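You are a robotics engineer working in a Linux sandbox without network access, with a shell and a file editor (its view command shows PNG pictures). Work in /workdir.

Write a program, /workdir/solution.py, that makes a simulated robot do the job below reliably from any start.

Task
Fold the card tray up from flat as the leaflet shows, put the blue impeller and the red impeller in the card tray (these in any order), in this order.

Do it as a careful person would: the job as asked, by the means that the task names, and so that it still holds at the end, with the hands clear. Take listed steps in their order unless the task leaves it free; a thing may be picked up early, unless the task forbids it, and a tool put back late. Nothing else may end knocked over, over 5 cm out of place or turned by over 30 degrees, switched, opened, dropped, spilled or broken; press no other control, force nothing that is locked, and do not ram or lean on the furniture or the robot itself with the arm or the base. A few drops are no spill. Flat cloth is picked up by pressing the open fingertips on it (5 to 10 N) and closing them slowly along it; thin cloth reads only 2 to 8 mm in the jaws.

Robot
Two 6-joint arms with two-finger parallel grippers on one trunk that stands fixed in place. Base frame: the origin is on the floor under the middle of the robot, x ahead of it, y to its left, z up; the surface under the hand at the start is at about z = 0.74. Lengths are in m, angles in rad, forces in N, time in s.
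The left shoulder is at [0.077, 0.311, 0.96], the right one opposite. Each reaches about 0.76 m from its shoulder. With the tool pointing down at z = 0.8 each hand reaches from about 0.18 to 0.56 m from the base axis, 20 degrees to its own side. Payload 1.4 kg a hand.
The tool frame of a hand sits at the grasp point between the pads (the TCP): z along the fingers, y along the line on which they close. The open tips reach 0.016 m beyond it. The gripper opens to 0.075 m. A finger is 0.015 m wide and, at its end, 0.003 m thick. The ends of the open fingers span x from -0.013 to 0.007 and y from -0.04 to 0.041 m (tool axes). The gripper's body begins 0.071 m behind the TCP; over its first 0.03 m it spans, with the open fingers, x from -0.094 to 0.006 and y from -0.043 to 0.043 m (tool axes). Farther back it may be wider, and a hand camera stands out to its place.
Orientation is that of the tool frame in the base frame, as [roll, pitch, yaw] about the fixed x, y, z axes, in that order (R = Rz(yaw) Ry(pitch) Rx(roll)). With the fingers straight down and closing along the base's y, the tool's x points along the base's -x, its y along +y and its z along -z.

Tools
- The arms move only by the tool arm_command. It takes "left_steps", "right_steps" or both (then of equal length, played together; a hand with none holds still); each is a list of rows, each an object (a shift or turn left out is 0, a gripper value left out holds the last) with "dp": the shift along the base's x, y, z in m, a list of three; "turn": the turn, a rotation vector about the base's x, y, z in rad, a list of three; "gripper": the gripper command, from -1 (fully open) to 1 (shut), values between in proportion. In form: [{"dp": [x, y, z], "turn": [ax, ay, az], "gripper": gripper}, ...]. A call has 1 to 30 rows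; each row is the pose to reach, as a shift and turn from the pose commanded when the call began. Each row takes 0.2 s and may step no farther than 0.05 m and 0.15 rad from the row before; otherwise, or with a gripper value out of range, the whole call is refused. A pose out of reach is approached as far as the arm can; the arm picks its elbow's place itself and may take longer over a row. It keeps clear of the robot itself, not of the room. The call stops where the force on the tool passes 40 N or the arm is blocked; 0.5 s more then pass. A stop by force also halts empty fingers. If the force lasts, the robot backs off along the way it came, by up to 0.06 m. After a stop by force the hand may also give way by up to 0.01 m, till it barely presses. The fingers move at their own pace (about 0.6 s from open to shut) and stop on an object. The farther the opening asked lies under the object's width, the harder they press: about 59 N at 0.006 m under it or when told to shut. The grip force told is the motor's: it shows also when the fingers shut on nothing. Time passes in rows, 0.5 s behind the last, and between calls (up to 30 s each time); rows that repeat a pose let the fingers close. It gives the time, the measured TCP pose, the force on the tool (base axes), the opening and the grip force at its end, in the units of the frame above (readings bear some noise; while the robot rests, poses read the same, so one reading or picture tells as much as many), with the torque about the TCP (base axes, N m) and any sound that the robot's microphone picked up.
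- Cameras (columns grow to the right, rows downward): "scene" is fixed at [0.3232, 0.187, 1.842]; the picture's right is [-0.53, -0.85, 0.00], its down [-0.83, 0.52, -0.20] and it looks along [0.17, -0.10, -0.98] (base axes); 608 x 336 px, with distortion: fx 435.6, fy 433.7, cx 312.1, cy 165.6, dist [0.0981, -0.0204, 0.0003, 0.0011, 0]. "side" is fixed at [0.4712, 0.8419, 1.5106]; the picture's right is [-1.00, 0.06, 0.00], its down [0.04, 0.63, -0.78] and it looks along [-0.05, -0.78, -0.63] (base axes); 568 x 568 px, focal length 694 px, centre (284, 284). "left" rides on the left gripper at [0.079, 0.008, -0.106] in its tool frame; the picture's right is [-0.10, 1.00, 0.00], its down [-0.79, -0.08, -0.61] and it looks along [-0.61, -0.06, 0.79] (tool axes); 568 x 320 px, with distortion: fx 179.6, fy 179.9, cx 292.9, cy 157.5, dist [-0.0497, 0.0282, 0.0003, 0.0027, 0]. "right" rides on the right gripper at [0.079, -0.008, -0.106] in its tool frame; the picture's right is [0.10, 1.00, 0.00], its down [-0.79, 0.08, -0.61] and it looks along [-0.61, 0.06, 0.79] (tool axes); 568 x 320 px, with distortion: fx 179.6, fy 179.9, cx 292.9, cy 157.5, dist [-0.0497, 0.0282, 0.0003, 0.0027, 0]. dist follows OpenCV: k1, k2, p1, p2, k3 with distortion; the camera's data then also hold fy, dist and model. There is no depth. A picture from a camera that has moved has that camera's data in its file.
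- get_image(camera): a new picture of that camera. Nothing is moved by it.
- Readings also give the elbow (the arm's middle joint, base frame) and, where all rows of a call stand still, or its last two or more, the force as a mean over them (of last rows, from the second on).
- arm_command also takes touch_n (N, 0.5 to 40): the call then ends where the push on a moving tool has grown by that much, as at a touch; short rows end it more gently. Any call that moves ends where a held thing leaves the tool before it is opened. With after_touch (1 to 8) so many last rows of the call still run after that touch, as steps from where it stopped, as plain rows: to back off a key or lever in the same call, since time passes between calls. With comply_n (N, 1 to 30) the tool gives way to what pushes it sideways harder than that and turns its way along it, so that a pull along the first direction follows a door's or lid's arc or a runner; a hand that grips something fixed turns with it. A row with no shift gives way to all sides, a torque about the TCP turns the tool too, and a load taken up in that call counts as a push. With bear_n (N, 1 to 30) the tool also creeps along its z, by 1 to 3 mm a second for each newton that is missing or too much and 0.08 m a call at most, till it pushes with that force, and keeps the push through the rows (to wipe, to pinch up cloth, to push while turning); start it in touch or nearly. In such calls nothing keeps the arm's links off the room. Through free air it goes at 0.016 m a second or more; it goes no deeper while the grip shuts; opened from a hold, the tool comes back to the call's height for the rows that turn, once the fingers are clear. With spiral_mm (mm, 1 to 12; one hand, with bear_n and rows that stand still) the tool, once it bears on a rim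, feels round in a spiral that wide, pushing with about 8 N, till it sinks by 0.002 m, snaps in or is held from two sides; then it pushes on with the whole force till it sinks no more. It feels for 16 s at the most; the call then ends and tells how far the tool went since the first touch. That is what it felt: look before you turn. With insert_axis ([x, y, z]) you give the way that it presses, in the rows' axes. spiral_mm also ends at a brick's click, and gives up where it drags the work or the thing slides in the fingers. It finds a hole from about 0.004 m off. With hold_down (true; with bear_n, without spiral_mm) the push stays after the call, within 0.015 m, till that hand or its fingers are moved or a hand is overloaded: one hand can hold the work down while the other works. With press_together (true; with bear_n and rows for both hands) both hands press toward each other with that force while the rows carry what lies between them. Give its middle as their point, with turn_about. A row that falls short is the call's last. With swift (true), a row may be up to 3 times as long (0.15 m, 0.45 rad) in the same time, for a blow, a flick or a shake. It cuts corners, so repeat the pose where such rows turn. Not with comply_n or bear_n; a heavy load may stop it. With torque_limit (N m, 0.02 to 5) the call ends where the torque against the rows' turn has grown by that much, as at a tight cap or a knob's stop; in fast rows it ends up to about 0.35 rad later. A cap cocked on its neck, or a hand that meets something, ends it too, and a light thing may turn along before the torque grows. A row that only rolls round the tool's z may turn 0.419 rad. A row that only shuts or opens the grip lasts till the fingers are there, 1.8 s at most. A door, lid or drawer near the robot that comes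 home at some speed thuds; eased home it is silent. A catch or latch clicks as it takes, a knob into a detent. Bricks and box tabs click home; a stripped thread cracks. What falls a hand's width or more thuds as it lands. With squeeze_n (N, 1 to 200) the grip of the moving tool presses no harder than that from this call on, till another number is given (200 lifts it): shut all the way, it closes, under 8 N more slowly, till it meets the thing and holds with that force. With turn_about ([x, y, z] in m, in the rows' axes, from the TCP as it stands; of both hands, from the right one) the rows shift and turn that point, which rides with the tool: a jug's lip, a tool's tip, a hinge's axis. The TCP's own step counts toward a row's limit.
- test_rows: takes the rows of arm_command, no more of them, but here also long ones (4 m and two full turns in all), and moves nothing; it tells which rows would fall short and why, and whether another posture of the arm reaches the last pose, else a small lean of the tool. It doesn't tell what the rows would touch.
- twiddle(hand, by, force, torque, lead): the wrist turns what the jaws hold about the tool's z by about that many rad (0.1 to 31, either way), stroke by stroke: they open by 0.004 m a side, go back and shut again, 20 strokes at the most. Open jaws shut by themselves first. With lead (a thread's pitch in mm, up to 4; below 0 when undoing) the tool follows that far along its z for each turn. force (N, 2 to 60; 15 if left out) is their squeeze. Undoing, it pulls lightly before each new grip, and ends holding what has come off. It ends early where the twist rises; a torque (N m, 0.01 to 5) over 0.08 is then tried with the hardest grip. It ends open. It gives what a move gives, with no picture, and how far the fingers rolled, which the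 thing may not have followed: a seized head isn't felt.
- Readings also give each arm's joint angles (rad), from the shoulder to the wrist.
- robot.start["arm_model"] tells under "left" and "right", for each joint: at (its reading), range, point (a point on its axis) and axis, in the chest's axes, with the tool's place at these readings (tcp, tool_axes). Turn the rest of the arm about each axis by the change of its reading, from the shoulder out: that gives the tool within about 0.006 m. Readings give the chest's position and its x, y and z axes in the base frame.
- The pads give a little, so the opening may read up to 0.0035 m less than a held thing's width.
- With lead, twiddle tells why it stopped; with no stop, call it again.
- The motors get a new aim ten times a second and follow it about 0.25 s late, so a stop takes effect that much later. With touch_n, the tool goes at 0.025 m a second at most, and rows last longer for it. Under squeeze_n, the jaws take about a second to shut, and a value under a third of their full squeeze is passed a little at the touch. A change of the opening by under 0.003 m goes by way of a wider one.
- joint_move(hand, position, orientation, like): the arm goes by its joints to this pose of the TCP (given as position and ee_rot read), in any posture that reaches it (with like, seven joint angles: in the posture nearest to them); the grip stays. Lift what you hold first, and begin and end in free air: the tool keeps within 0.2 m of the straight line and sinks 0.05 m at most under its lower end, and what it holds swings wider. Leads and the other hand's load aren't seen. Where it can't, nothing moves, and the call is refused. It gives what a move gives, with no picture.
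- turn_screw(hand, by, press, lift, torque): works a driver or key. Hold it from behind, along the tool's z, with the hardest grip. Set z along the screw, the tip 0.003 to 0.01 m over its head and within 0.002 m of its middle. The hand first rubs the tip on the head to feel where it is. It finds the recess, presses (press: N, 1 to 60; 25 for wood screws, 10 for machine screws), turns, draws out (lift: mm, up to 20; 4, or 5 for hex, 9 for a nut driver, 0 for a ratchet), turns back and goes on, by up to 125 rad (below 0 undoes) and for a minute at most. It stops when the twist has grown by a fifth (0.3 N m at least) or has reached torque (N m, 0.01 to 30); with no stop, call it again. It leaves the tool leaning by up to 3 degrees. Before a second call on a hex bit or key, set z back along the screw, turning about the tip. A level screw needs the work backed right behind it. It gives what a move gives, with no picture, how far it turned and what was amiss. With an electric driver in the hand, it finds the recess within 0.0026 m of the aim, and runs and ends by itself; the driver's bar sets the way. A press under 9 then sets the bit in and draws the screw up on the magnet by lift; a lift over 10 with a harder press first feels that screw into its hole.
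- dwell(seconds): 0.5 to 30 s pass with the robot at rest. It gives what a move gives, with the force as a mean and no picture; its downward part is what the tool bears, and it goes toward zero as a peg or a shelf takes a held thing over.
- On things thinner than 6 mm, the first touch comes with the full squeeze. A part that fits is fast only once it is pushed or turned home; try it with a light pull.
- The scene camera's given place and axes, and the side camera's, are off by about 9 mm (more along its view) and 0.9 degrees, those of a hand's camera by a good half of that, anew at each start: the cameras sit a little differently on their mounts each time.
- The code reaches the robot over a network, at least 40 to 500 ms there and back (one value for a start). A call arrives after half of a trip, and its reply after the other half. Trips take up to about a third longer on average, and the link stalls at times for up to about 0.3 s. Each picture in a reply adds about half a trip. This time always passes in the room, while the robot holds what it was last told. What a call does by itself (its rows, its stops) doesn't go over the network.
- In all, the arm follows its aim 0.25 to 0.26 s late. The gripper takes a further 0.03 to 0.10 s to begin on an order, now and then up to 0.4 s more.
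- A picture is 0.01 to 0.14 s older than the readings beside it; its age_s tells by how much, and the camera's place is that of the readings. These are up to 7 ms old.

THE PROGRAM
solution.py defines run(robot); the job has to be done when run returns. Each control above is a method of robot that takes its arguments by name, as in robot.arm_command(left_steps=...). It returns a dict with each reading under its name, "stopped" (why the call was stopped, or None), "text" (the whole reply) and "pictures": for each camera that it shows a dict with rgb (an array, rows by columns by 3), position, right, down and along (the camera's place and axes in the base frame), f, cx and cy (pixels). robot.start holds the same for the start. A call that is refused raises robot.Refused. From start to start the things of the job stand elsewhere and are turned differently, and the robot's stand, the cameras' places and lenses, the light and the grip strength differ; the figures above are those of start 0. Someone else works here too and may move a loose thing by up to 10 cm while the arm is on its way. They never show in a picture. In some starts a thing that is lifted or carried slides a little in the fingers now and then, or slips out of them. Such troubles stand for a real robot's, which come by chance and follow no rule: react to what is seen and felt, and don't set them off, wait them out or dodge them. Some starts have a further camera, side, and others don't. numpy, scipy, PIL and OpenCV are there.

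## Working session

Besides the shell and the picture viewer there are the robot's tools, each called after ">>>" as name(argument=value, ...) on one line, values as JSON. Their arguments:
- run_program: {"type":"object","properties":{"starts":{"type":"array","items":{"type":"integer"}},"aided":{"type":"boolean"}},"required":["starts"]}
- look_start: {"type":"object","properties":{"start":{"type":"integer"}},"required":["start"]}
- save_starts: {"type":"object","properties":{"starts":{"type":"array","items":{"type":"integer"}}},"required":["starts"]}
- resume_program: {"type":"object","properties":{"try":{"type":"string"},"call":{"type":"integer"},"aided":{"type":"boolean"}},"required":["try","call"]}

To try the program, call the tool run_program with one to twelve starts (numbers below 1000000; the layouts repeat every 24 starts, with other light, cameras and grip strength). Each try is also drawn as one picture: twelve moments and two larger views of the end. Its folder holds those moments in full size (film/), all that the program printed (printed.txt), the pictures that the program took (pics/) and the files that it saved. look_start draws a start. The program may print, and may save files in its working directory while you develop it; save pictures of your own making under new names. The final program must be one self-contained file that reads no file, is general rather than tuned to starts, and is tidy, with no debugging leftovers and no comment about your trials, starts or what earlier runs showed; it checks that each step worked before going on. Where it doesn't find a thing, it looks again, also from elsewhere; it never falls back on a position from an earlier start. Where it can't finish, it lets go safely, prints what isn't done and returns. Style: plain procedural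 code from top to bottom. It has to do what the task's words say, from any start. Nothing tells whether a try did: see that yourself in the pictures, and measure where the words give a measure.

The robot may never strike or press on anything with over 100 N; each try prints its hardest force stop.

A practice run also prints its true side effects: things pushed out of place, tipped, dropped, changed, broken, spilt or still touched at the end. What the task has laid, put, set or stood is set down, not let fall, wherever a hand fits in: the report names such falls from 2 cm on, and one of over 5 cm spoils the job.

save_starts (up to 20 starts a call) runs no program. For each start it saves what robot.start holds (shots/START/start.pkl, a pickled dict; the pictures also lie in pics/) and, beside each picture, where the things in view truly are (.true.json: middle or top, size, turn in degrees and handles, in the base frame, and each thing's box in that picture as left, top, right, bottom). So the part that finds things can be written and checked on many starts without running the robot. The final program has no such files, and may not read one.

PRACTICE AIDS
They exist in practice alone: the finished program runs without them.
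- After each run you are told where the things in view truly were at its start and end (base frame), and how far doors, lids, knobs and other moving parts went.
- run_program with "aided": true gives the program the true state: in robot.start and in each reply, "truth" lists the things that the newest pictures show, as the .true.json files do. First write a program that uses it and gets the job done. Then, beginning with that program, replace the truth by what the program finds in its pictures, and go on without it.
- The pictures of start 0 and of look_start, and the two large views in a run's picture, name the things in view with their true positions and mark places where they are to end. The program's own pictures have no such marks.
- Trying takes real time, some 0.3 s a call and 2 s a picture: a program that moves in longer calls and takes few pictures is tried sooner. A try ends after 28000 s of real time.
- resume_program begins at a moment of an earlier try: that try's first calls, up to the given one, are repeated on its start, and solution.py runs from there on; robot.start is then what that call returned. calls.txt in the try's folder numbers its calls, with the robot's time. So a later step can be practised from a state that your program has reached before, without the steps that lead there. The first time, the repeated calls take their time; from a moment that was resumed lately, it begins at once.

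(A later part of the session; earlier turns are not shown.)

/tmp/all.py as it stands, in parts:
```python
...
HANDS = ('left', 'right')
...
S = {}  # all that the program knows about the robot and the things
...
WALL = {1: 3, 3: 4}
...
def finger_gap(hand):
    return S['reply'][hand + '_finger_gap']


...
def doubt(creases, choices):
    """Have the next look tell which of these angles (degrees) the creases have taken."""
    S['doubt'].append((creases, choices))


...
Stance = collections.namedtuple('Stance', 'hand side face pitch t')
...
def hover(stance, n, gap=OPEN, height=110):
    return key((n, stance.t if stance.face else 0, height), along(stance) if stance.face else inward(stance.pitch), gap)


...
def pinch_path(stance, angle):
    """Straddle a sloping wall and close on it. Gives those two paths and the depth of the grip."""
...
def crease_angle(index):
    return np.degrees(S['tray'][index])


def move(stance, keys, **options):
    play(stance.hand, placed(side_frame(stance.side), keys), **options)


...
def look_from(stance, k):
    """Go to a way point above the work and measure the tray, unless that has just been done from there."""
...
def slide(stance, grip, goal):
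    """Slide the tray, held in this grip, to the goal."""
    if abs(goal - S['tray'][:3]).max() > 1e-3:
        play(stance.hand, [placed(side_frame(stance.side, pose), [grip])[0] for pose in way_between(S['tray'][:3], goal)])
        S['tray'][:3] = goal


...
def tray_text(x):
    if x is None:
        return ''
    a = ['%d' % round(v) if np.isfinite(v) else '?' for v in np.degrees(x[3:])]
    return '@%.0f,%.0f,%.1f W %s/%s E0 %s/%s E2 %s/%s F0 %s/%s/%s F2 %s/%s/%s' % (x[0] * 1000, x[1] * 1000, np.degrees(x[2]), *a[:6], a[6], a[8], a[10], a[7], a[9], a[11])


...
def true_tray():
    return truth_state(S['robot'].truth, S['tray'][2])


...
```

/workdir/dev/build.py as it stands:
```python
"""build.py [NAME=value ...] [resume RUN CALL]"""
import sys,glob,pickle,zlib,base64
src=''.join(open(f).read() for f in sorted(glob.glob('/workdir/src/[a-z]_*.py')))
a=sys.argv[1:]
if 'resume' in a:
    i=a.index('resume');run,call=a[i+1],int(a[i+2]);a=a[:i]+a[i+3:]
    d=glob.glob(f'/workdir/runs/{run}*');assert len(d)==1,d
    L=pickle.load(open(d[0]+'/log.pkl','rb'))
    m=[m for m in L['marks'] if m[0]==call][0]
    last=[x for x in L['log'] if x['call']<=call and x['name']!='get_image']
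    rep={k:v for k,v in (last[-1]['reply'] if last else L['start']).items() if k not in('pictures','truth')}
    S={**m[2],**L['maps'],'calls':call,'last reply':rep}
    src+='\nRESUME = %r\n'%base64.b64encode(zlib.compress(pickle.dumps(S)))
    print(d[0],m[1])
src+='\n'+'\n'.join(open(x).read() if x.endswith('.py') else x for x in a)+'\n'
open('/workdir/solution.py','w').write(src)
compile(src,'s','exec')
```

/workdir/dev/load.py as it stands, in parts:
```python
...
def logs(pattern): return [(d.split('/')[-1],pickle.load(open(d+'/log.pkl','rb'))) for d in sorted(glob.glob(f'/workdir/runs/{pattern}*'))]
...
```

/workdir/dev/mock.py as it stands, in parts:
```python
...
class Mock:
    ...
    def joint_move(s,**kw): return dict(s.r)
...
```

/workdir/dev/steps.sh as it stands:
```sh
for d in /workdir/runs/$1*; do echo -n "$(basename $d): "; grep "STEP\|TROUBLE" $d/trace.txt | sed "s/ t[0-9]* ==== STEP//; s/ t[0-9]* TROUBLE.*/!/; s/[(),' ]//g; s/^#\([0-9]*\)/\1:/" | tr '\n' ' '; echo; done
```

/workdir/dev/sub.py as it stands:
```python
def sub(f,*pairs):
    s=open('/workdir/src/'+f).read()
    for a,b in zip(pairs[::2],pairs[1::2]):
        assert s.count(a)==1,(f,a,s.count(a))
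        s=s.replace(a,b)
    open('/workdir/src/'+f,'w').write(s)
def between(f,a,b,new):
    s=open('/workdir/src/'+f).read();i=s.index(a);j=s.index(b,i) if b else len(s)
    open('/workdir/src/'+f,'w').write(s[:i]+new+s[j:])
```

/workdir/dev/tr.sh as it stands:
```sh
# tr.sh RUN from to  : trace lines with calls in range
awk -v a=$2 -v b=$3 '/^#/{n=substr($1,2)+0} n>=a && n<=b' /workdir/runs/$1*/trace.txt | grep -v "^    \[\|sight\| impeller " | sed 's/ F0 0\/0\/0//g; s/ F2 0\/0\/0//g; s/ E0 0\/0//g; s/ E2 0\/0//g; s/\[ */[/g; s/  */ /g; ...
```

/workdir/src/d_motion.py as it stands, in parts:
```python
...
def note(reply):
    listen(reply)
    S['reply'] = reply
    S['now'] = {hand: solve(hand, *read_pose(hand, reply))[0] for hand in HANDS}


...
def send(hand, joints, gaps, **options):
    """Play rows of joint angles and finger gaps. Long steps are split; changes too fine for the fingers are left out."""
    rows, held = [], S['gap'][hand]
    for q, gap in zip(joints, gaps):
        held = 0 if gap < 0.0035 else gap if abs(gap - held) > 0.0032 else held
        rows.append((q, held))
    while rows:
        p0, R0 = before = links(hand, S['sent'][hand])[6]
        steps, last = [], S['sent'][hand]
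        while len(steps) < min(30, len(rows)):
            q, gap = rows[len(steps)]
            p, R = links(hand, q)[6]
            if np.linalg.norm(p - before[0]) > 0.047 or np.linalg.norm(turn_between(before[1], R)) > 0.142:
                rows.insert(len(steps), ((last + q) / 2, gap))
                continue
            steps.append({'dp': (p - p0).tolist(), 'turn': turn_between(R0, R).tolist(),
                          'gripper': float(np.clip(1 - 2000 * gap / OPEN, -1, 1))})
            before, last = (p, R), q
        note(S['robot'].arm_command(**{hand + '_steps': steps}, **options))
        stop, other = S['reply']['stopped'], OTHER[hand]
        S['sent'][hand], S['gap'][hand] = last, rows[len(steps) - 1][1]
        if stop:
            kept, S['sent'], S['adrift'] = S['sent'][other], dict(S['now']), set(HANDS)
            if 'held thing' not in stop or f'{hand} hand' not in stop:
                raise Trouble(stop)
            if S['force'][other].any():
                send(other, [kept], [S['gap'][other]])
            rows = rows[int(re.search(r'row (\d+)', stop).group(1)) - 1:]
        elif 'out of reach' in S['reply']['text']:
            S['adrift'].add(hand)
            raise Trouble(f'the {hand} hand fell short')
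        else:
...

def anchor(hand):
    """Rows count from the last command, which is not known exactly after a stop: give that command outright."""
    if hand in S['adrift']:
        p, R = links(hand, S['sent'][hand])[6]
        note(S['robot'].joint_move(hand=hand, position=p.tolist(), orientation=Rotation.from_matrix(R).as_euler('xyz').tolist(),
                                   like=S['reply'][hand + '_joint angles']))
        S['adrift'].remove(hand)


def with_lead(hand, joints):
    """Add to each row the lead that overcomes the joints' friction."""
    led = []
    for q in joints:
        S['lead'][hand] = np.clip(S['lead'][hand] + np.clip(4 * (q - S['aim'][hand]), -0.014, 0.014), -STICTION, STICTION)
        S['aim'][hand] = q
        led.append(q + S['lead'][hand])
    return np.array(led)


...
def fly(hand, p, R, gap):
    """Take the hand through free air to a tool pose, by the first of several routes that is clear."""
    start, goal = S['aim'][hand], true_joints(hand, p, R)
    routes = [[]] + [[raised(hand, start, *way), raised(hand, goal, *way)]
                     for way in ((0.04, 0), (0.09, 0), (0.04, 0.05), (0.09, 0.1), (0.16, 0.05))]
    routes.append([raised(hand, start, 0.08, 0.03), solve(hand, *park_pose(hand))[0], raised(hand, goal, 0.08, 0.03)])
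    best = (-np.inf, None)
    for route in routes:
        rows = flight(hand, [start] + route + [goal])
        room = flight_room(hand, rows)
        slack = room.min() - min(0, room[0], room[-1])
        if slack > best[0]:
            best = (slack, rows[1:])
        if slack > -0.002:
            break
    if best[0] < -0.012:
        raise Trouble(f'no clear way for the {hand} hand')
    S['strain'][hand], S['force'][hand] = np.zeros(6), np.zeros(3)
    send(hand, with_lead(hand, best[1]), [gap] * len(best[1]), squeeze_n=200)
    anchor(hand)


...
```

```bash
cd /workdir; bash dev/steps.sh 055 | grep start12; bash dev/tr.sh 055_start12 84 204 150 | grep -v "====\|fly" | head -90
```

```text
055_start12: 0:calibrated 56:up1 69:up1 78:fetch 97:up3 113:up3 122:up3 131:up3 140:up3 149:up3 158:up3 172:up3 186:up3 195:up3 204:wall3 215:! 220:wall3 239:wall1 260:ear23 282:ear21 306:ear03 330:ear01 354:end0 382:end2 412:blue 431:red 
#84 t149 r [0 136 60] err [-1 0 0] F [1 -1 -1] gap 44.4/0 @476,-64,101.4 W 32/0
#85 t151 r [0 110 30] err [0 1 -1] F [0 0 1] gap 44.4/0 @476,-63,101.4 W 32/0
 ** ['stopped in row 6 (right hand): the held thing left the tool; the commanded pose is now the measured one']
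 ** ['stopped in row 2 (right hand): the held thing left the tool; the commanded pose is now the measured one']
#88 t156 r [0 87 53] err [0 0 2] F [1 -1 -7] gap 2.2/42 @477,-63,102.1 W 64/1
#89 t158 r [0 61 1] err [0 -5 1] F [0 1 0] gap 2.2/42 @481,-62,102.1 W 78/1
#90 t160 r slide to [-1 61 1] err [0 -5 1] F [0 0 0] gap 2.2/42 @481,-61,102.0 W 78/1
#91 t161 r [0 62 1] err [2 -4 4] F [0 0 -1] gap 2.2/42 @482,-62,101.7 W 68/1
#92 t163 r slide to [-17 77 1] err [1 -7 2] F [-1 1 1] gap 2.2/42 @462,-58,124.7 W 68/1
#93 t165 r [0 62 1] err [0 2 -1] F [0 -1 -1] gap 50.2/0 @468,-53,124.3 W 41/1
#94 t166 r [0 80 110] err [1 6 -4] F [0 0 2] gap 75.0/0 @468,-53,124.3 W 41/1
#97 t166 LOOK q0.99 [-1 -1 1] {} | true @468,-53,124.3 W 41/1
#104 t178 LOOK q0.95 [0 0 0] {} | true @468,-53,124.3 W 41/1
#105 t180 l [0 -124 16] err [2 1 -4] F [0 0 0] gap 75.0/0 @468,-53,124.3 W 41/1
#106 t182 l [0 -80 2] err [1 1 0] F [0 0 -16] gap 74.8/0 @468,-53,124.4 W 41/1
#107 t184 l [0 -83 2] err [1 -1 0] F [-1 0 -17] gap 62.0/6 @470,-52,124.4 W 41/1
 ** ['stopped in row 11 (left hand): the arm was blocked (hand on something outside); the commanded pose is now the measured one']
#109 t189 l [0 -59 40] err [3 8 -13] F [2 -1 2] gap 75.0/0 @469,-53,124.7 W 41/0
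#110 t190 l [0 -80 110] err [3 8 -14] F [2 -1 4] gap 75.0/0 @469,-53,124.7 W 41/0
#113 t190 LOOK q0.99 [0 0 0] {} | true @469,-53,124.7 W 41/0
#114 t193 l [0 -125 16] err [1 8 -11] F [2 0 3] gap 75.0/0 @469,-53,124.4 W 41/0
#115 t195 l [0 -80 2] err [-1 7 3] F [-1 -1 -19] gap 74.6/0 @472,-54,124.4 W 41/0
#116 t196 l [0 -83 2] err [-1 1 0] F [-1 0 -18] gap 54.8/0 @471,-54,124.4 W 41/0
 ** ['stopped in row 11 (left hand): the arm was blocked (hand on something outside); the commanded pose is now the measured one']
#118 t202 l [0 -61 40] err [2 8 -13] F [1 -1 0] gap 74.8/0 @466,-62,124.4 W 41/0
#119 t203 l [0 -80 110] err [3 8 -16] F [3 -1 4] gap 74.8/0 @466,-62,124.4 W 41/0
#122 t203 LOOK q1.00 [-1 0 0] {} | true @466,-62,124.4 W 41/0
#123 t205 l [0 -125 16] err [1 9 -11] F [2 0 4] gap 74.8/0 @467,-62,124.0 W 41/0 E0 0/1
#124 t207 l [0 -80 2] err [-2 8 3] F [-1 -1 -19] gap 74.4/0 @470,-64,124.0 W 41/0 E0 0/1
#125 t209 l [0 -83 2] err [-1 2 0] F [-2 -1 -20] gap 55.0/0 @470,-64,124.0 W 41/0 E0 0/1
 ** ['stopped in row 11 (left hand): the arm was blocked (hand on something outside); the commanded pose is now the measured one']
#127 t215 l [0 -60 40] err [3 9 -14] F [1 -1 0] gap 75.0/0 @465,-72,124.2 W 41/0 E0 0/1
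#128 t216 l [0 -80 110] err [2 8 -15] F [3 -1 4] gap 75.0/0 @465,-72,124.2 W 41/0 E0 0/1
#131 t216 LOOK q1.00 [-1 0 1] {} | true @465,-72,124.2 W 41/0 E0 0/1
#132 t218 l [0 -125 17] err [-1 8 -11] F [2 -1 2] gap 75.0/0 @466,-72,124.2 W 41/0 E0 0/1 E2 1/0
#133 t220 l [0 -80 2] err [-4 7 2] F [-1 -1 -19] gap 74.6/0 @467,-73,124.0 W 41/0 E0 0/1 E2 1/0
#134 t221 l [0 -83 2] err [-5 0 1] F [-1 0 -19] gap 54.8/0 @467,-73,124.0 W 40/0 E0 0/1 E2 1/0
 ** ['stopped in row 11 (left hand): the arm was blocked (hand on something outside); the commanded pose is now the measured one']
#136 t227 l [0 -62 40] err [2 8 -14] F [1 -1 1] gap 75.0/0 @455,-81,125.5 W 40/0 E0 0/1 E2 1/0
#137 t228 l [0 -80 110] err [2 9 -13] F [3 -1 4] gap 75.0/0 @455,-81,125.5 W 40/0 E0 0/1 E2 1/0
#140 t228 LOOK q1.00 [0 0 0] {} | true @455,-81,125.5 W 40/0 E0 0/1 E2 1/0
#141 t230 l [0 -125 17] err [1 10 -12] F [2 -1 3] gap 74.8/0 @456,-81,125.7 W 40/0 E0 0/1 E2 1/0
#142 t232 l [0 -80 2] err [-3 9 3] F [0 -1 -19] gap 74.6/0 @459,-82,125.3 W 40/0 E0 0/1 E2 1/0
#143 t234 l [0 -83 2] err [-3 3 1] F [-1 -1 -19] gap 54.6/0 @459,-83,125.1 W 40/0 E0 0/1 E2 1/0
 ** ['stopped in row 11 (left hand): the arm was blocked (hand on something outside); the commanded pose is now the measured one']
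#145 t239 l [0 -60 40] err [2 8 -13] F [2 -1 1] gap 74.8/0 @452,-91,128.4 W 40/0 E0 0/1 E2 1/0
#146 t241 l [0 -80 110] err [2 9 -12] F [4 -1 5] gap 74.8/0 @452,-91,128.4 W 40/0 E0 0/1 E2 1/0
#149 t241 LOOK q1.00 [-1 -1 0] {} | true @452,-91,128.4 W 40/0 E0 0/1 E2 1/0
#150 t243 l [0 -125 17] err [3 8 -12] F [3 -1 5] gap 74.8/0 @452,-91,128.2 W 40/0 E0 0/1 E2 1/0
#151 t245 l [0 -80 2] err [-1 8 2] F [-1 -1 -18] gap 74.4/0 @456,-94,128.4 W 40/0 E0 0/1 E2 1/0
#152 t246 l [0 -83 2] err [-2 2 1] F [-1 0 -18] gap 54.6/0 @456,-94,128.4 W 40/0 E0 0/1 E2 1/0
 ** ['stopped in row 11 (left hand): the arm was blocked (hand on something outside); the commanded pose is now the measured one']
#154 t252 l [0 -61 40] err [2 8 -12] F [2 -1 1] gap 74.8/0 @448,-107,132.1 W 40/0 E0 0/1 E2 1/0
#155 t253 l [0 -80 110] err [1 8 -12] F [3 -1 4] gap 74.8/0 @448,-107,132.1 W 40/0 E0 0/1 E2 1/0
#158 t253 LOOK q0.99 [-1 0 0] {} | true @448,-107,132.1 W 40/0 E0 0/1 E2 1/0
#164 t265 r go to [-216 86 93] err [1 1 -2] F [0 0 1] gap 75.0/0 @448,-107,132.1 W 40/0 E0 0/1 E2 1/0 F0 0/?/?
#165 t266 r go to [-216 86 69] err [1 1 -3] F [0 0 1] gap 75.0/0 @448,-107,132.1 W 40/0 E0 0/1 E2 1/0 F0 0/?/?
#166 t266 close look blue (array([3., -1., -6.]), np.float64(0.94))
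#167 t268 r go to [-219 84 37] err [1 1 -1] F [0 0 1] gap 49.9/0 @448,-107,132.1 W 40/0 E0 0/1 E2 1/0 F0 0/0/?
#168 t270 settled [-2. 1. -2.] gap 10.6
#169 t272 r go to [-219 84 121] err [4 3 -5] F [0 0 1] gap 10.6/55 @448,-107,132.1 W 40/0 E0 0/1 E2 1/0 F0 0/?/?
#170 t274 r set_down to [-294 172 127] err [3 1 -4] F [0 0 1] gap 10.6/54 @448,-107,132.0 W 40/0 E0 0/? E2 1/0 F0 ?/?/?
#171 t276 r set_down to [-294 172 41] err [3 3 -4] F [0 0 1] gap 10.6/54 @448,-107,132.0 W 40/0 E0 0/? E2 1/0 F0 ?/?/?
#172 t278 r set_down to [-294 172 127] err [0 0 -3] F [0 0 1] gap 32.6/0 @448,-107,132.0 W 40/0 E0 0/? E2 1/0 F0 ?/?/?
#172 t278 set down ('right', 'blue', np.float64(-10.26773934846552), 15, array([0.5 , -0.44]), 0)
#177 t286 LOOK q1.00 [-1 0 0] {} | true @448,-107,132.1 W 40/0 E0 0/1 E2 1/0
#178 t288 l [0 -125 16] err [-1 0 -3] F [0 0 0] gap 74.8/0 @448,-107,132.1 W 40/0 E0 0/1 E2 1/0
#179 t290 l [0 -80 2] err [-1 1 0] F [0 0 -17] gap 74.6/0 @448,-107,132.1 W 40/0 E0 0/1 E2 1/0
#180 t291 l [0 -83 2] err [-1 0 1] F [0 0 -17] gap 63.4/6 @450,-105,132.1 W 40/0 E0 0/1 E2 1/0
#181 t294 l [0 -58 3] err [0 9 -2] F [0 2 -17] gap 49.9/0 @449,-105,132.1 W 40/1 E0 0/1 E2 1/0
#182 t296 l [0 -58 40] err [-3 0 3] F [0 0 -1] gap 75.0/0 @449,-108,132.1 W 40/1 E0 0/1 E2 1/0
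#183 t298 l [0 -80 110] err [-1 0 -2] F [0 0 0] gap 75.0/0 @449,-108,132.1 W 40/1 E0 0/1 E2 1/0
#186 t298 LOOK q1.00 [-1 0 1] {} | true @449,-108,132.1 W 40/1 E0 0/1 E2 1/0
#187 t300 l [0 -125 18] err [4 1 -6] F [1 0 2] gap 75.0/0 @449,-108,132.1 W 40/1 E0 0/1 E2 1/0
#188 t302 l [0 -80 2] err [5 2 0] F [-1 0 -17] gap 74.8/0 @449,-108,132.1 W 40/1 E0 0/1 E2 1/0
#189 t303 l [0 -83 2] err [6 0 1] F [-1 0 -18] gap 61.6/7 @451,-107,132.1 W 40/1 E0 0/1 E2 1/0
#190 t307 l [0 -59 3] err [5 5 1] F [-1 2 -17] gap 54.6/9 @451,-107,132.1 W 40/48 E0 0/1 E2 1/0 F0 1/0/0
#191 t309 l [0 -59 40] err [-3 0 3] F [0 0 -1] gap 75.0/0 @450,-111,131.9 W 40/20 E0 0/1 E2 1/0
#192 t311 l [0 -80 110] err [0 -1 -3] F [0 0 0] gap 75.0/0 @450,-111,131.9 W 40/20 E0 0/1 E2 1/0
#195 t311 LOOK q1.00 [0 0 1] {} | true @450,-111,131.9 W 40/20 E0 0/1 E2 1/0
#196 t313 l [0 -125 37] err [-1 -1 -4] F [0 0 -1] gap 75.0/0 @450,-111,131.9 W 40/20 E0 0/1 E2 1/0
#197 t315 l [0 -80 2] err [0 1 1] F [0 0 -16] gap 74.8/0 @450,-111,131.9 W 40/20 E0 0/1 E2 1/0
#198 t316 l [0 -83 2] err [0 0 1] F [-1 0 -19] gap 59.8/8 @454,-108,132.1 W 40/20 E0 0/1 E2 1/0
#199 t319 l [0 -60 3] err [-1 6 0] F [0 2 -17] gap 50.6/10 @453,-108,131.9 W 40/69 E0 0/1 E2 1/0
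#200 t322 l [0 -60 40] err [-2 -1 4] F [0 0 0] gap 74.6/0 @452,-112,131.9 W 40/32 E0 0/1 E2 1/0
#201 t323 l [0 -80 110] err [2 -1 -3] F [0 0 1] gap 74.6/0 @452,-112,131.9 W 40/32 E0 0/1 E2 1/0
#204 t323 LOOK q1.00 [0 -1 0] {} | true @452,-112,131.9 W 40/32 E0 0/1 E2 1/0
#204 t323 best_pose Stance(hand='left', side=3, face=-1, pitch=27, t=45) [470. -100. 125.] 17
#204 t323 best_pose Stance(hand='left', side=3, face=-1, pitch=27, t=45) [470. -100. 125.] 20
```

```bash
cd /workdir/dev; cat > t_prise.py <<'EOF'
import re,sys,glob
for pat in sys.argv[1:]:
  for d in sorted(glob.glob('/workdir/runs/%s*'%pat)):
    L=open(d+'/trace.txt').read().split('\n');out=[];cur=None
    for l in L:
        m=re.search(r"STEP (.*)",l)
        if m: cur={'n':m.group(1),'gaps':[],'b':''}
        if cur is None: continue
        if 'blocked' in l: cur['b']+='B'
        elif 'stopped' in l: cur['b']+='s'
        m=re.search(r"^#\d+ t\d+ (\w) move to.*gap ([\d.]+)/(\d+).* W (\S+)/(\S+)",l)
        if m: cur['gaps'].append(m.groups())
        if '==== ->' in l or 'TROUBLE' in l:
            g=cur['gaps']
            if len(g)>=5 and float(g[1][1])>72 and 40<float(g[2][1])<72 and ('up' in cur['n'] or 'walls' in cur['n'] or 'wall' in cur['n']):
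                out.append('%s %s/%s>%s/%s g%s%s'%(g[0][0],g[0][3],g[0][4],g[-1][3],g[-1][4],g[2][1][:2],cur['b']))
            cur=None
    print(d[14:],' | '.join(out))
EOF
python3 t_prise.py 055 048 | cut -c1-330
```

```text
055_start10 r 0/0>18/0 g62 | r 18/0>30/0 g61 | r 30/0>36/0 g58 | r 42/1>42/20 g63 | r 42/20>41/33 g60
055_start11 r 0/0>0/18 g61s | r 0/18>0/30 g58 | r 1/84>9/84 g63 | r 9/84>17/84 g61 | r 17/84>23/84 g60 | r 23/84>28/84 g62 | r 28/84>31/83 g57
055_start12 l 0/0>19/0 g66 | l 19/0>32/0 g64 | l 41/1>41/0 g62B | l 41/0>41/0 g54B | l 41/0>41/0 g55B | l 41/0>40/0 g54B | l 40/0>40/0 g54B | l 40/0>40/0 g54B | l 40/0>40/1 g63 | l 40/1>40/20 g61 | l 40/20>40/32 g59
055_start13 r 0/0>0/4 g60 | r 0/4>0/22 g60 | r 0/22>0/35 g55 | r 1/86>13/86 g62 | r 13/86>18/86 g55s | r 18/86>24/86 g61 | r 24/86>26/85 g62 | r 26/85>30/85 g62 | r 30/85>33/85 g57
055_start14 r 0/0>0/2 g59 | r 0/2>0/19 g62 | r 0/19>0/32 g57 | r 1/85>13/85 g62 | r 13/85>22/85 g62 | r 22/85>27/84 g57 | r 27/84>30/84 g62
055_start15 r 0/0>14/0 g60 | r 14/0>28/0 g61 | r 35/1>35/19 g58B | r 35/19>35/32 g57B
055_start16 l 0/0>6/0 g62 | l 6/0>17/0 g62 | l 17/0>26/0 g58 | l 26/0>33/0 g61 | l 37/1>37/19 g60 | l 37/19>37/34 g60B
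055_start17 r 0/0>0/19 g62 | r 0/19>0/33 g60 | r 1/87>13/86 g64 | r 13/86>20/86 g61 | r 20/86>26/86 g63 | r 26/86>31/86 g63 | r 31/86>34/86 g60
055_start18 r 0/0>11/0 g62 | r 11/0>26/0 g62 | r 26/0>34/0 g60 | r 40/1>40/15 g64B | r 39/14>39/30 g58B
055_start19 r 0/0>0/6 g57s | r 0/6>0/20 g53 | r 0/20>0/28 g54 | r 1/86>11/85 g60 | r 11/85>21/85 g58 | r 21/85>25/85 g58 | r 25/85>30/85 g59 | r 30/85>35/85 g61
055_start20 r 0/0>0/7 g60s | r 0/7>0/20 g54 | r 0/20>0/30 g57 | r 1/85>10/84 g58 | r 10/84>18/84 g58 | r 18/84>24/84 g55 | r 24/84>28/84 g58 | r 28/84>32/84 g60
055_start9 r 0/0>0/0 g59 | r 0/0>0/19 g61 | r 0/19>0/34 g58 | r 1/86>11/85 g55 | r 11/85>18/85 g55 | r 18/85>23/85 g58 | r 23/85>28/85 g60 | r 28/85>34/85 g58
048_start0 r 0/0>0/0 g65 | r 0/0>19/0 g65 | r 19/0>30/0 g62s | r 40/1>40/19 g57 | r 40/19>40/31 g56
048_start1 l 0/0>16/0 g64 | l 16/0>24/0 g63 | l 24/0>31/0 g62 | l 41/1>41/18 g60B | l 41/18>41/28 g54 | l 41/28>41/36 g55
048_start2 r 0/0>0/20 g62 | r 0/20>0/32 g59 | r 1/85>9/85 g61 | r 9/85>17/85 g61 | r 17/85>23/85 g62 | r 23/85>28/84 g56 | r 28/84>32/84 g54
048_start3 r 0/0>0/8 g61 | r 0/8>0/24 g59 | r 0/24>0/35 g56 | r 1/85>14/85 g61 | r 14/85>21/85 g60 | r 21/85>25/85 g59 | r 25/85>29/85 g61 | r 29/85>32/85 g64
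048_start4 r 0/0>18/0 g65 | r 18/0>26/0 g64 | r 26/0>35/0 g64 | r 42/1>42/20 g63 | r 42/20>41/31 g61
048_start5 r 0/0>0/18 g57 | r 0/18>0/30 g60 | r 1/85>12/85 g60 | r 12/85>20/85 g59 | r 20/85>25/85 g59 | r 25/85>30/84 g56 | r 30/84>33/84 g60
048_start6 l 0/0>10/0 g63 | l 10/0>23/0 g63 | l 23/0>35/0 g58 | l 42/1>42/19 g60 | l 42/19>42/32 g58
048_start7 r 0/0>0/18 g62s | r 0/18>0/32 g56 | r 1/85>15/85 g63 | r 15/85>23/85 g61 | r 23/85>28/85 g61 | r 28/85>30/84 g62 | r 30/84>34/84 g61
048_start8 r 0/0>0/19 g63 | r 0/19>0/31 g61 | r 1/85>14/85 g64 | r 14/85>20/85 g61 | r 20/85>25/84 g62 | r 25/84>30/84 g62 | r 30/84>35/84 g60
048_start9 r 0/0>0/14 g63s | r 0/14>0/26 g54
```

```bash
cd /workdir/dev; cat > e1.py <<'EOF'
from sub import *
sub('d_motion.py', '''    while rows:
        p0, R0 = before''', '''    while rows:
        if hand in S['adrift']:
            anchor(hand)
        p0, R0 = before''',
'''            kept, S['sent'], S['adrift'] = S['sent'][other], dict(S['now']), set(HANDS)
''', '''            kept, S['sent'], S['adrift'] = S['sent'][other], dict(S['now']), set(HANDS)
''',
'''    send(hand, with_lead(hand, best[1]), [gap] * len(best[1]), squeeze_n=200)
    anchor(hand)
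''', '''    send(hand, with_lead(hand, best[1]), [gap] * len(best[1]), squeeze_n=200)
''')
between('d_motion.py', 'def anchor(hand):', 'def with_lead', '''def anchor(hand):
    """Rows count from the last command, which is not known exactly after a stop: command the present pose outright."""
    S['sent'][hand] = S['now'][hand]
    try:
        note(S['robot'].joint_move(hand=hand, position=S['reply'][hand + '_position'], orientation=S['reply'][hand + '_ee_rot'],
                                   like=S['reply'][hand + '_joint angles']))
        S['adrift'].remove(hand)
    except S['robot'].Refused as refusal:
        print(refusal)


''')
EOF
cat sub.py; python3 e1.py; cd ..; python3 dev/build.py "STOP_AFTER=('wall',3)" resume 055_start15 74
```

```text
def sub(f,*pairs):
    s=open('/workdir/src/'+f).read()
    for a,b in zip(pairs[::2],pairs[1::2]):
        assert s.count(a)==1,(f,a,s.count(a))
        s=s.replace(a,b)
    open('/workdir/src/'+f,'w').write(s)
def between(f,a,b,new):
    s=open('/workdir/src/'+f).read();i=s.index(a);j=s.index(b,i) if b else len(s)
    open('/workdir/src/'+f,'w').write(s[:i]+new+s[j:])
/workdir/runs/055_start15 fetch
```

>>> resume_program(try="055_start15", call=74, aided=true)

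```text
start 15: the program ran to its end; ended at 356 s after 75 calls; force stops 0; side effects: none; picture: runs/057_start15/film.png
truly, at the start (base frame, m): card tray middle [0.442, -0.092, 0.741], turned -93.0 degrees; blue impeller middle [0.607, -0.235, 0.763], turned -73.0 degrees; card tray inside top [0.446, -0.092, 0.743], turned -93.0 degrees; red impeller middle [0.328, 0.302, 0.763], turned 150.0 degrees; card tray left front ear middle [0.359, 0.034, 0.741], turned to 0.0 degrees (shut 90.0, open 0.0); card tray right front ear middle [0.347, -0.21, 0.741], turned to 0.0 degrees (shut 90.0, open 0.0); card tray front wall middle [0.352, -0.088, 0.741], turned to 0.0 degrees (shut 90.0, open 0.0); card tray left wall top middle [0.45, 0.068, 0.741], turned to 0.0 degrees (shut 90.0, open 0.0); card tray left outer wall middle [0.448, 0.035, 0.741], turned to 0.0 degrees (shut 90.0, open 0.0); card tray left inner wall middle [0.451, 0.1, 0.741], turned to 0.0 degrees (shut 90.0, open 0.0); card tray right outer wall middle [0.436, -0.219, 0.741], turned to 0.0 degrees (shut 90.0, open 0.0); card tray right wall top middle [0.435, -0.252, 0.741], turned to 0.0 degrees (shut 90.0, open 0.0); card tray right inner wall middle [0.433, -0.283, 0.741], turned to 0.0 degrees (shut 90.0, open 0.0); card tray left back ear middle [0.537, 0.026, 0.741], turned to 0.0 degrees (shut 90.0, open 0.0); card tray right back ear middle [0.526, -0.218, 0.741], turned to 0.0 degrees (shut 90.0, open 0.0); card tray back wall middle [0.533, -0.096, 0.741], turned to 0.0 degrees (shut 90.0, open 0.0)
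truly, at the end (base frame, m): card tray middle [0.522, -0.122, 0.742], turned -96.0 degrees; blue impeller middle [0.298, -0.358, 0.763], turned -73.0 degrees; card tray inside top [0.526, -0.123, 0.743], turned -96.0 degrees; red impeller middle [0.328, 0.302, 0.763], turned 150.0 degrees; new disc middle [0.51, 0.44, 0.748], turned -82.0 degrees; card tray right front ear middle [0.423, -0.234, 0.755], turned to -0.0 degrees (shut 90.0, open 0.0); card tray right inner wall middle [0.501, -0.313, 0.742], turned to -0.0 degrees (shut 90.0, open 0.0); scrap tray middle [0.515, 0.61, 0.752], turned -90.0 degrees; card tray right wall top middle [0.504, -0.281, 0.742], turned to 0.0 degrees (shut 90.0, open 0.0); card tray right outer wall middle [0.508, -0.249, 0.742], turned to 0.0 degrees (shut 90.0, open 0.0)
truly, parts that move: card tray left front ear turns from 90 (shut) to 0 (open) degrees: 0 at the start, -0.1 to 0 on the way, -0.1 at the end; card tray right front ear turns from 90 (shut) to 0 (open) degrees: 0 at the start, 0 to 0.1 on the way, -0 at the end; card tray front wall turns from 90 (shut) to 0 (open) degrees: 0 at the start, 0 to 60.9 on the way, 29.8 at the end; card tray left wall top turns from 90 (shut) to 0 (open) degrees: 0 at the start, 0 to 0 on the way, 0 at the end; card tray left outer wall turns from 90 (shut) to 0 (open) degrees: 0 at the start, 0 to 0.1 on the way, 0 at the end; card tray left inner wall turns from 90 (shut) to 0 (open) degrees: 0 at the start, 0 to 0 on the way, 0 at the end; card tray right outer wall turns from 90 (shut) to 0 (open) degrees: 0 at the start, 0 to 0.2 on the way, 0 at the end; card tray right wall top turns from 90 (shut) to 0 (open) degrees: 0 at the start, 0 to 0 on the way, 0 at the end
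crease_wall: the right hand does not hold the wall
crease_wall: the right hand does not hold the wall
crease_wall: the right hand does not hold the wall
crease_wall: the right hand does not hold the wall
crease_wall: the right hand does not hold the wall
Not done: crease_wall did not work
t 356 2 {('up', 1): 2, 'fetch': 8}
```

```bash
cd /workdir; bash dev/tr.sh 057_start15 74 125 170 | head -70
```

```text
#74 t135 ==== STEP fetch
#74 t135 best_pose Stance(hand='left', side=1, face=1, pitch=15, t=0) [410. -80. 97.] 17
#74 t135 best_pose Stance(hand='right', side=1, face=-1, pitch=27, t=0) [433. -92. 88.] 20
#74 t135 best_pose Stance(hand='right', side=1, face=-1, pitch=27, t=0) [410. -100. 69.] 17
#75 t138 r [0 136 57] err [1 -1 4] F [2 -2 -4] gap 44.7/0 @435,-92,87.4 W 28/0
#76 t140 r [0 111 29] err [-1 1 -1] F [0 0 0] gap 44.7/0 @437,-92,87.4 W 28/0
#77 t143 r [0 87 53] err [1 1 1] F [0 0 -6] gap 6.5/12 @447,-93,85.6 W 50/0
#78 t150 r [0 87 53] err [1 1 1] F [0 -1 -6] gap 6.5/13 @447,-93,85.6 W 50/0
#79 t157 r [0 87 53] err [0 1 1] F [0 -1 -6] gap 6.5/13 @447,-93,85.6 W 51/0
#80 t164 r [0 87 53] err [0 1 1] F [1 -1 -6] gap 6.5/12 @448,-93,85.9 W 51/0
#80 t164 TROUBLE the right hand does not hold the wall ['crease_wall', 'pinch', 'grip_wall', 'check_gap']
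#82 t170 fly right @454,-95,87.0 W ?/? E0 ?/? E2 ?/0 F0 ?/?/?
#83 t170 LOOK q1.00 [0 0 -1] {} | true @454,-95,87.0 W ?/? E0 ?/? E2 ?/0 F0 ?/?/?
#83 t170 ==== STEP fetch
#83 t170 best_pose Stance(hand='left', side=1, face=1, pitch=15, t=0) [425. -60. 97.] 17
#83 t170 best_pose Stance(hand='right', side=1, face=-1, pitch=27, t=0) [451. -95. 87.] 20
#83 t170 best_pose Stance(hand='right', side=1, face=-1, pitch=27, t=0) [410. -100. 69.] 16
#84 t176 fly right @454,-95,86.8 W 28/0
#86 t176 LOOK q0.99 [0 0 0] {} | true @454,-95,86.8 W 28/0
#87 t178 r [0 136 56] err [3 -3 5] F [2 -2 -4] gap 45.0/0 @454,-95,86.8 W 28/0
#88 t180 r [0 111 29] err [0 0 -1] F [0 0 1] gap 45.0/0 @454,-95,86.8 W 28/0
 ** ['stopped in row 6 (right hand): the held thing left the tool; the commanded pose is now the measured one']
#91 t185 r [0 87 53] err [0 3 -2] F [-1 0 -4] gap 7.8/10 @463,-99,85.3 W 48/1
 ** ['stopped in row 2 (right hand): the held thing left the tool; the commanded pose is now the measured one']
#94 t194 r [0 87 53] err [-4 2 -1] F [1 0 -6] gap 6.2/9 @462,-102,85.3 W 53/1
#95 t200 r [0 87 53] err [-4 2 -1] F [1 -1 -6] gap 6.2/10 @462,-102,85.3 W 53/1
#96 t207 r [0 87 53] err [-4 2 -1] F [1 -1 -6] gap 6.2/10 @462,-102,85.3 W 53/1
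#96 t207 TROUBLE the right hand does not hold the wall ['crease_wall', 'pinch', 'grip_wall', 'check_gap']
#98 t214 fly right @470,-104,86.0 W ?/? E0 ?/? E2 ?/0 F0 ?/?/?
#99 t214 LOOK q0.99 [1 0 0] {} | true @470,-104,86.0 W ?/? E0 ?/? E2 ?/0 F0 ?/?/?
#99 t214 ==== STEP fetch
#99 t214 best_pose Stance(hand='left', side=1, face=1, pitch=27, t=0) [455. -80. 90.] 17
#99 t214 best_pose Stance(hand='right', side=1, face=-1, pitch=15, t=0) [455. -100. 83.] 18
#99 t214 best_pose Stance(hand='right', side=1, face=-1, pitch=15, t=0) [410. -100. 69.] 17
#100 t219 fly right @470,-104,86.2 W 29/1
#102 t220 r go to [-128 -142 87] err [2 0 0] F [0 0 0] gap 74.9/0 @470,-104,86.2 W 29/1
#103 t221 r go to [-128 -142 63] err [2 1 0] F [0 0 0] gap 74.9/0 @470,-104,86.2 W 29/1
#104 t221 close look blue (array([-0., 3., -3.]), 0.94)
#105 t223 r go to [-126 -142 33] err [1 1 0] F [0 0 -1] gap 49.9/0 @470,-104,86.2 W 29/1
#106 t226 settled [0. 0. -3.] gap 10.7
#107 t228 r go to [-126 -142 117] err [1 6 -8] F [0 0 2] gap 10.7/58 @467,-103,85.0 W 29/1
#108 t231 r set_down to [-269 155 121] err [-1 3 -1] F [0 0 1] gap 10.7/58 @467,-103,85.0 W 29/1 E0 0/? F0 ?/?/?
#109 t233 r set_down to [-269 155 35] err [-1 5 -2] F [0 -1 -1] gap 10.7/58 @467,-103,85.0 W 29/1 E0 0/? F0 0/?/?
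#110 t236 r set_down to [-269 155 121] err [-1 0 1] F [0 0 0] gap 31.7/0 @467,-103,85.0 W 29/1 E0 0/? F0 ?/?/?
#110 t236 set down ('right', 'blue', np.float64(55.363527099646795), 30, array([0.3 , -0.36]), 0)
#110 t236 ==== -> False
#110 t236 ==== STEP fetch
#110 t236 best_pose Stance(hand='left', side=1, face=1, pitch=27, t=0) [455. -80. 90.] 17
#110 t236 best_pose Stance(hand='right', side=1, face=-1, pitch=15, t=0) [468. -104. 87.] 20
#110 t236 best_pose Stance(hand='right', side=1, face=-1, pitch=15, t=0) [410. -100. 69.] 16
#111 t240 fly right @467,-103,85.0 W 29/1
#113 t240 LOOK q1.00 [1 0 0] {} | true @467,-103,85.0 W 29/1
#114 t242 r [0 137 57] err [0 0 0] F [0 0 1] gap 46.0/0 @467,-103,85.0 W 29/1
#115 t244 r [0 111 29] err [0 1 0] F [0 0 0] gap 46.0/0 @468,-103,84.8 W 29/1
 ** ['stopped in row 6 (right hand): the held thing left the tool; the commanded pose is now the measured one']
 ** ['stopped (right hand): the held thing left the tool; the commanded pose is now the measured one']
#118 t249 r [0 87 53] err [3 -4 3] F [-1 1 -4] gap 4.2/15 @479,-104,83.0 W 57/1
#119 t256 r [0 87 53] err [0 -1 1] F [0 1 -4] gap 5.7/9 @478,-106,83.3 W 53/1
#120 t262 r [0 87 53] err [0 -1 1] F [0 1 -3] gap 5.7/9 @478,-106,83.3 W 53/1
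#121 t269 r [0 87 53] err [0 -1 1] F [0 1 -3] gap 5.7/10 @478,-107,83.3 W 53/1
#121 t269 TROUBLE the right hand does not hold the wall ['crease_wall', 'pinch', 'grip_wall', 'check_gap']
#123 t275 fly right @489,-108,83.0 W ?/? E0 ?/? E2 ?/0 F0 ?/?/?
#124 t275 LOOK q1.00 [1 0 0] {} | true @489,-108,83.0 W ?/? E0 ?/? E2 ?/0 F0 ?/?/?
#124 t275 ==== STEP fetch
#124 t275 best_pose Stance(hand='left', side=1, face=1, pitch=27, t=0) [455. -80. 90.] 17
#124 t275 best_pose Stance(hand='right', side=1, face=-1, pitch=15, t=0) [485. -100. 90.] 18
#124 t275 best_pose Stance(hand='right', side=1, face=-1, pitch=15, t=0) [410. -100. 69.] 16
#125 t281 fly right @489,-108,83.6 W 29/1
```

```bash
cd /workdir; for d in runs/055_start* runs/048_start*; do echo -n "$(basename $d): "; grep -E "move to \[ *-?[0-9]+ +-?(8[5-9]|7[0-9]|9[0-9]) +5[2-9]\]|TROUBLE" $d/trace.txt | awk '{for(i=1;i<=NF;i++){if($i=="gap")g=$(i+1); if($i=="W")w=$(i+1)}; if($3=="TROUBLE") printf "! "; else printf "%s:%s(%s) ", $1,g,w}'; echo; done | cut -c1-250
```

```text
055_start10: #95:2.0/46(64/1) 
055_start11: #83:2.2/36(1/63) #146:2.2/34(62/83) 
055_start12: #88:2.2/42(64/1) #211:8.1/6(40/52) #213:5.7/7(40/56) #214:5.7/7(40/56) #215:5.7/7(40/57) ! #227:8.6/6(40/53) #229:2.2/54(40/66) 
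055_start13: #94:2.2/50(0/63) #166:2.0/58(64/85) 
055_start14: #95:2.2/53(1/63) #149:7.7/7(50/84) #151:2.2/53(63/84) ! ! ! ! ! 
055_start15: #78:8.6/14(40/1) #79:2.1/59(60/1) ! ! ! ! ! 
055_start16: #100:2.3/36(64/1) #139:8.1/9(36/49) #141:2.0/52(36/62) #160:2.3/50(64/86) 
055_start17: #81:7.8/9(0/49) #83:2.1/56(1/61) #150:2.3/42(64/86) 
055_start18: #83:2.6/21(63/1) ! #134:2.3/35(39/62) #153:2.3/36(67/86) ! ! 
055_start19: #91:7.3/9(0/48) #93:6.3/9(1/54) #94:6.3/9(1/54) #95:6.3/10(1/54) ! #108:2.1/49(1/64) #171:2.4/41(62/85) 
055_start20: #91:6.9/8(0/49) #92:5.6/8(0/52) #93:5.6/8(0/52) #94:5.6/8(0/52) ! #106:2.6/25(0/62) #168:2.2/47(62/84) ! ! 
055_start9: #95:8.4/6(0/53) #97:2.2/38(1/64) #159:2.5/34(63/85) 
048_start0: #98:2.3/31(64/1) #137:5.9/15(39/51) ! #148:5.9/15(39/51) ! #159:2.3/59(39/61) #176:2.0/57(67/85) 
048_start1: #89:2.3/46(64/1) #139:2.3/40(40/62) #158:2.3/41(66/86) ! ! ! ! ! 
048_start2: #90:2.5/25(1/63) ! #163:2.1/58(63/84) 
048_start3: #90:2.1/53(0/64) #151:7.3/6(54/84) ! #162:7.7/7(52/84) ! #175:2.1/46(63/84) 
048_start4: #95:7.3/5(56/0) ! #106:6.6/7(56/0) ! #118:2.3/45(65/1) #159:2.6/21(41/62) 
048_start5: #80:2.5/23(0/62) #141:2.2/46(63/84) 
048_start6: #93:2.2/40(64/0) #132:2.1/57(41/61) 
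048_start7: #78:3.6/10(1/59) #147:2.6/17(64/84) 
048_start8: #79:5.7/10(0/54) ! #90:2.1/55(0/62) #152:7.8/6(51/84) ! #164:2.2/55(62/84) 
048_start9: #83:7.0/11(0/49) ! #95:7.8/7(0/51) ! #106:7.3/12(0/49) ! #117:7.8/10(0/49) ! #136:8.1/9(0/49) ! 
```

```bash
cd /workdir/dev; cat > t_grip.py <<'EOF'
from load import *
name,L=logs(sys.argv[1])[0]
prev=None
for l in L['log']:
    if l['name']=='get_image': continue
    if int(sys.argv[2])<=l['call']<=int(sys.argv[3]):
        kw=l['kw'];hand='left' if 'left_steps' in kw or kw.get('hand')=='left' else 'right';r=l['reply']
        print(l['call'],l['name'],{k:v for k,v in kw.items() if k in('squeeze_n',)},[round((1-s['gripper'])*37.5,1) for s in kw.get(hand+'_steps',[])],'-> %.1f/%.0f'%(r[hand+'_finger_gap']*1000,r[hand+'_finger_force']),'dt %.1f'%(r['clock']-prev) if prev else '',(r['stopped'] or '')[:60])
    prev=l['reply']['clock']
EOF
python3 t_grip.py 057_start15 75 96; python3 t_grip.py 057_start15 115 121;  python3 t_grip.py 055_start15 75 80; python3 t_grip.py 055_start17 80 83; python3 t_grip.py 055_start9 94 97; python3 t_grip.py 055_start13 93 94
```

```text
75 arm_command {} [44.9, 44.9, 44.9, 44.9] -> 44.7/0  
76 arm_command {} [44.9, 44.9, 44.9, 44.9, 44.9, 44.9, 44.9] -> 44.7/0 dt 2.0 
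77 arm_command {} [22.9, 22.9, 12.5, 12.5, 6.9, 6.9, 0.0, 0.0, 0.0, 0.0, 0.0, 0.0] -> 6.5/12 dt 3.1 
78 arm_command {} [4.5, 4.5, 4.5, 0.0, 0.0, 0.0, 0.0] -> 6.5/13 dt 6.8 
79 arm_command {} [4.5, 4.5, 4.5, 0.0, 0.0, 0.0, 0.0] -> 6.5/13 dt 6.9 
80 arm_command {} [4.5, 4.5, 4.5, 0.0, 0.0, 0.0, 0.0] -> 6.5/12 dt 6.8 
81 arm_command {'squeeze_n': 200} [31.5, 31.5, 31.5, 31.5, 31.5, 31.5, 31.5, 31.5, 31.5] -> 31.5/0 dt 2.4 
82 arm_command {'squeeze_n': 200} [75.0, 75.0, 75.0, 75.0, 75.0, 75.0, 75.0, 75.0, 75.0, 75.0, 75.0, 75.0, 75.0, 75.0, 75.0, 75.0] -> 74.9/0 dt 4.0 
84 arm_command {'squeeze_n': 200} [75.0, 75.0, 75.0, 75.0, 75.0, 75.0, 75.0, 75.0, 75.0, 75.0, 75.0, 75.0, 75.0, 75.0, 75.0, 75.0] -> 74.9/0 dt 5.9 
87 arm_command {} [44.8, 44.8, 44.8, 44.8] -> 45.0/0 dt 2.1 
88 arm_command {} [44.8, 44.8, 44.8, 44.8, 44.8, 44.8, 44.8] -> 45.0/0 dt 2.1 
89 arm_command {} [22.8, 22.8, 12.5, 12.5, 6.9, 6.9, 0.0, 0.0, 0.0, 0.0, 0.0, 0.0] -> 7.0/5 dt 1.8 stopped in row 6 (right hand): the held thing left the tool;
90 joint_move {} [] -> 7.0/4 dt 0.8 
91 arm_command {} [6.9, 6.9, 0.0, 0.0, 0.0, 0.0, 0.0, 0.0] -> 7.8/10 dt 2.2 
92 arm_command {} [4.5, 4.5, 4.5, 0.0, 0.0, 0.0, 0.0] -> 5.7/6 dt 1.1 stopped in row 2 (right hand): the held thing left the tool;
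93 joint_move {} [] -> 5.7/5 dt 0.9 
94 arm_command {} [4.5, 4.5, 0.0, 0.0, 0.0, 0.0] -> 6.2/9 dt 6.7 
95 arm_command {} [4.5, 4.5, 4.5, 0.0, 0.0, 0.0, 0.0] -> 6.2/10 dt 6.8 
96 arm_command {} [4.5, 4.5, 4.5, 0.0, 0.0, 0.0, 0.0] -> 6.2/10 dt 6.9 
115 arm_command {} [45.9, 45.9, 45.9, 45.9, 45.9, 45.9, 45.9] -> 46.0/0 dt 2.0 
116 arm_command {} [23.9, 23.9, 13.3, 13.3, 7.4, 7.4, 0.0, 0.0, 0.0, 0.0, 0.0, 0.0] -> 9.1/5 dt 1.9 stopped in row 6 (right hand): the held thing left the tool;
117 joint_move {} [] -> 8.6/3 dt 0.8 stopped (right hand): the held thing left the tool; the comm
118 arm_command {} [7.4, 0.0, 0.0, 0.0, 0.0, 0.0, 0.0] -> 4.2/15 dt 2.0 
119 arm_command {} [4.5, 4.5, 4.5, 0.0, 0.0, 0.0, 0.0] -> 5.7/9 dt 6.9 
120 arm_command {} [4.5, 4.5, 4.5, 0.0, 0.0, 0.0, 0.0] -> 5.7/9 dt 6.8 
121 arm_command {} [4.5, 4.5, 4.5, 0.0, 0.0, 0.0, 0.0] -> 5.7/10 dt 6.9 
75 arm_command {} [44.9, 44.9, 44.9, 44.9] -> 44.7/0 dt 3.5 
76 arm_command {} [44.9, 44.9, 44.9, 44.9, 44.9, 44.9, 44.9] -> 44.7/0 dt 2.1 
77 arm_command {} [22.9, 22.9, 12.5, 12.5, 6.9, 6.9, 0.0, 0.0, 0.0, 0.0, 0.0, 0.0] -> 8.8/10 dt 1.8 stopped in row 6 (right hand): the held thing left the tool;
78 arm_command {} [6.9, 6.9, 0.0, 0.0, 0.0, 0.0, 0.0, 0.0] -> 8.6/14 dt 2.2 
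79 arm_command {} [4.5, 4.5, 4.5, 0.0, 0.0, 0.0, 0.0] -> 2.1/59 dt 2.7 
80 arm_command {} [0.0, 0.0, 0.0] -> 2.1/58 dt 1.2 
80 arm_command {} [45.0, 45.0, 45.0, 45.0, 45.0, 45.0, 45.0, 45.0] -> 45.0/0 dt 2.2 
81 arm_command {} [23.0, 23.0, 12.8, 12.8, 7.2, 7.2, 0.0, 0.0, 0.0, 0.0, 0.0, 0.0] -> 7.8/9 dt 3.0 
82 arm_command {} [4.5, 4.5, 4.5, 0.0, 0.0, 0.0, 0.0] -> 4.7/4 dt 1.0 stopped in row 3 (right hand): the held thing left the tool;
83 arm_command {} [4.5, 0.0, 0.0, 0.0, 0.0] -> 2.1/56 dt 1.6 
94 arm_command {} [45.7, 45.7, 45.7, 45.7, 45.7, 45.7, 45.7, 45.7] -> 45.9/0 dt 2.4 
95 arm_command {} [23.7, 23.7, 13.3, 13.3, 7.5, 7.5, 0.0, 0.0, 0.0, 0.0, 0.0, 0.0] -> 8.4/6 dt 3.1 
96 arm_command {} [4.5, 4.5, 4.5, 0.0, 0.0, 0.0, 0.0] -> 5.3/3 dt 1.2 stopped in row 2 (right hand): the held thing left the tool;
97 arm_command {} [4.5, 4.5, 0.0, 0.0, 0.0, 0.0] -> 2.2/38 dt 2.0 
93 arm_command {} [45.0, 45.0, 45.0, 45.0, 45.0, 45.0, 45.0, 45.0] -> 45.0/0 dt 2.6 
94 arm_command {} [23.0, 23.0, 12.7, 12.7, 7.1, 7.1, 0.0, 0.0, 0.0, 0.0, 0.0, 0.0] -> 2.2/50 dt 3.3 
```

```bash
cd /workdir; cat > dev/x10.py <<'EOF'
def work():
    stance = Stance('right', 1, -1, 27, 0)
    home = S['tray'][:3].copy()
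    for variant in VARIANTS:
        look_from(stance, hover(stance, 80))
        straddle, close, depth = pinch_path(stance, crease_angle(WALL[1]))
        move(stance, straddle[:1], step=0.03)
        move(stance, straddle[1:])
        options = {}
        if 'direct' in variant:
            close = close[:1] + [{**k, 'gap': 0} for k in close[1:]]
        if 'late' in variant:
            close = close[:3] + [{**k, 'gap': 0} for k in close[3:]]
        if 'sq' in variant:
            options = {'squeeze_n': 40}
        move(stance, close, **options)
        print(variant, 'gap %.1f/%.0f' % (finger_gap('right') * 1000, S['reply']['right_finger_force']), tray_text(true_tray()))
        if finger_gap('right') > 0.004:
            move(stance, [{**close[-1], 'rows': 3}], squeeze_n=40 if 'sq' not in variant else 200)
            print('   then', 'gap %.1f/%.0f' % (finger_gap('right') * 1000, S['reply']['right_finger_force']))
        slide(stance, {**close[-1], 'rows': 1}, home)
        move(stance, [{**close[-1], 'gap': 0.05, 'force': np.zeros(3), 'rows': 3}, straddle[0], hover(stance, 80)], squeeze_n=200)
        doubt(WALL[1], np.arange(10, 60, 3))
    raise SystemExit


VARIANTS = ['plain', 'direct', 'sq', 'sq direct', 'late', 'plain', 'direct', 'sq']
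EOF
python3 dev/build.py dev/x10.py resume 055_start15 74
```

```text
/workdir/runs/055_start15 fetch
```

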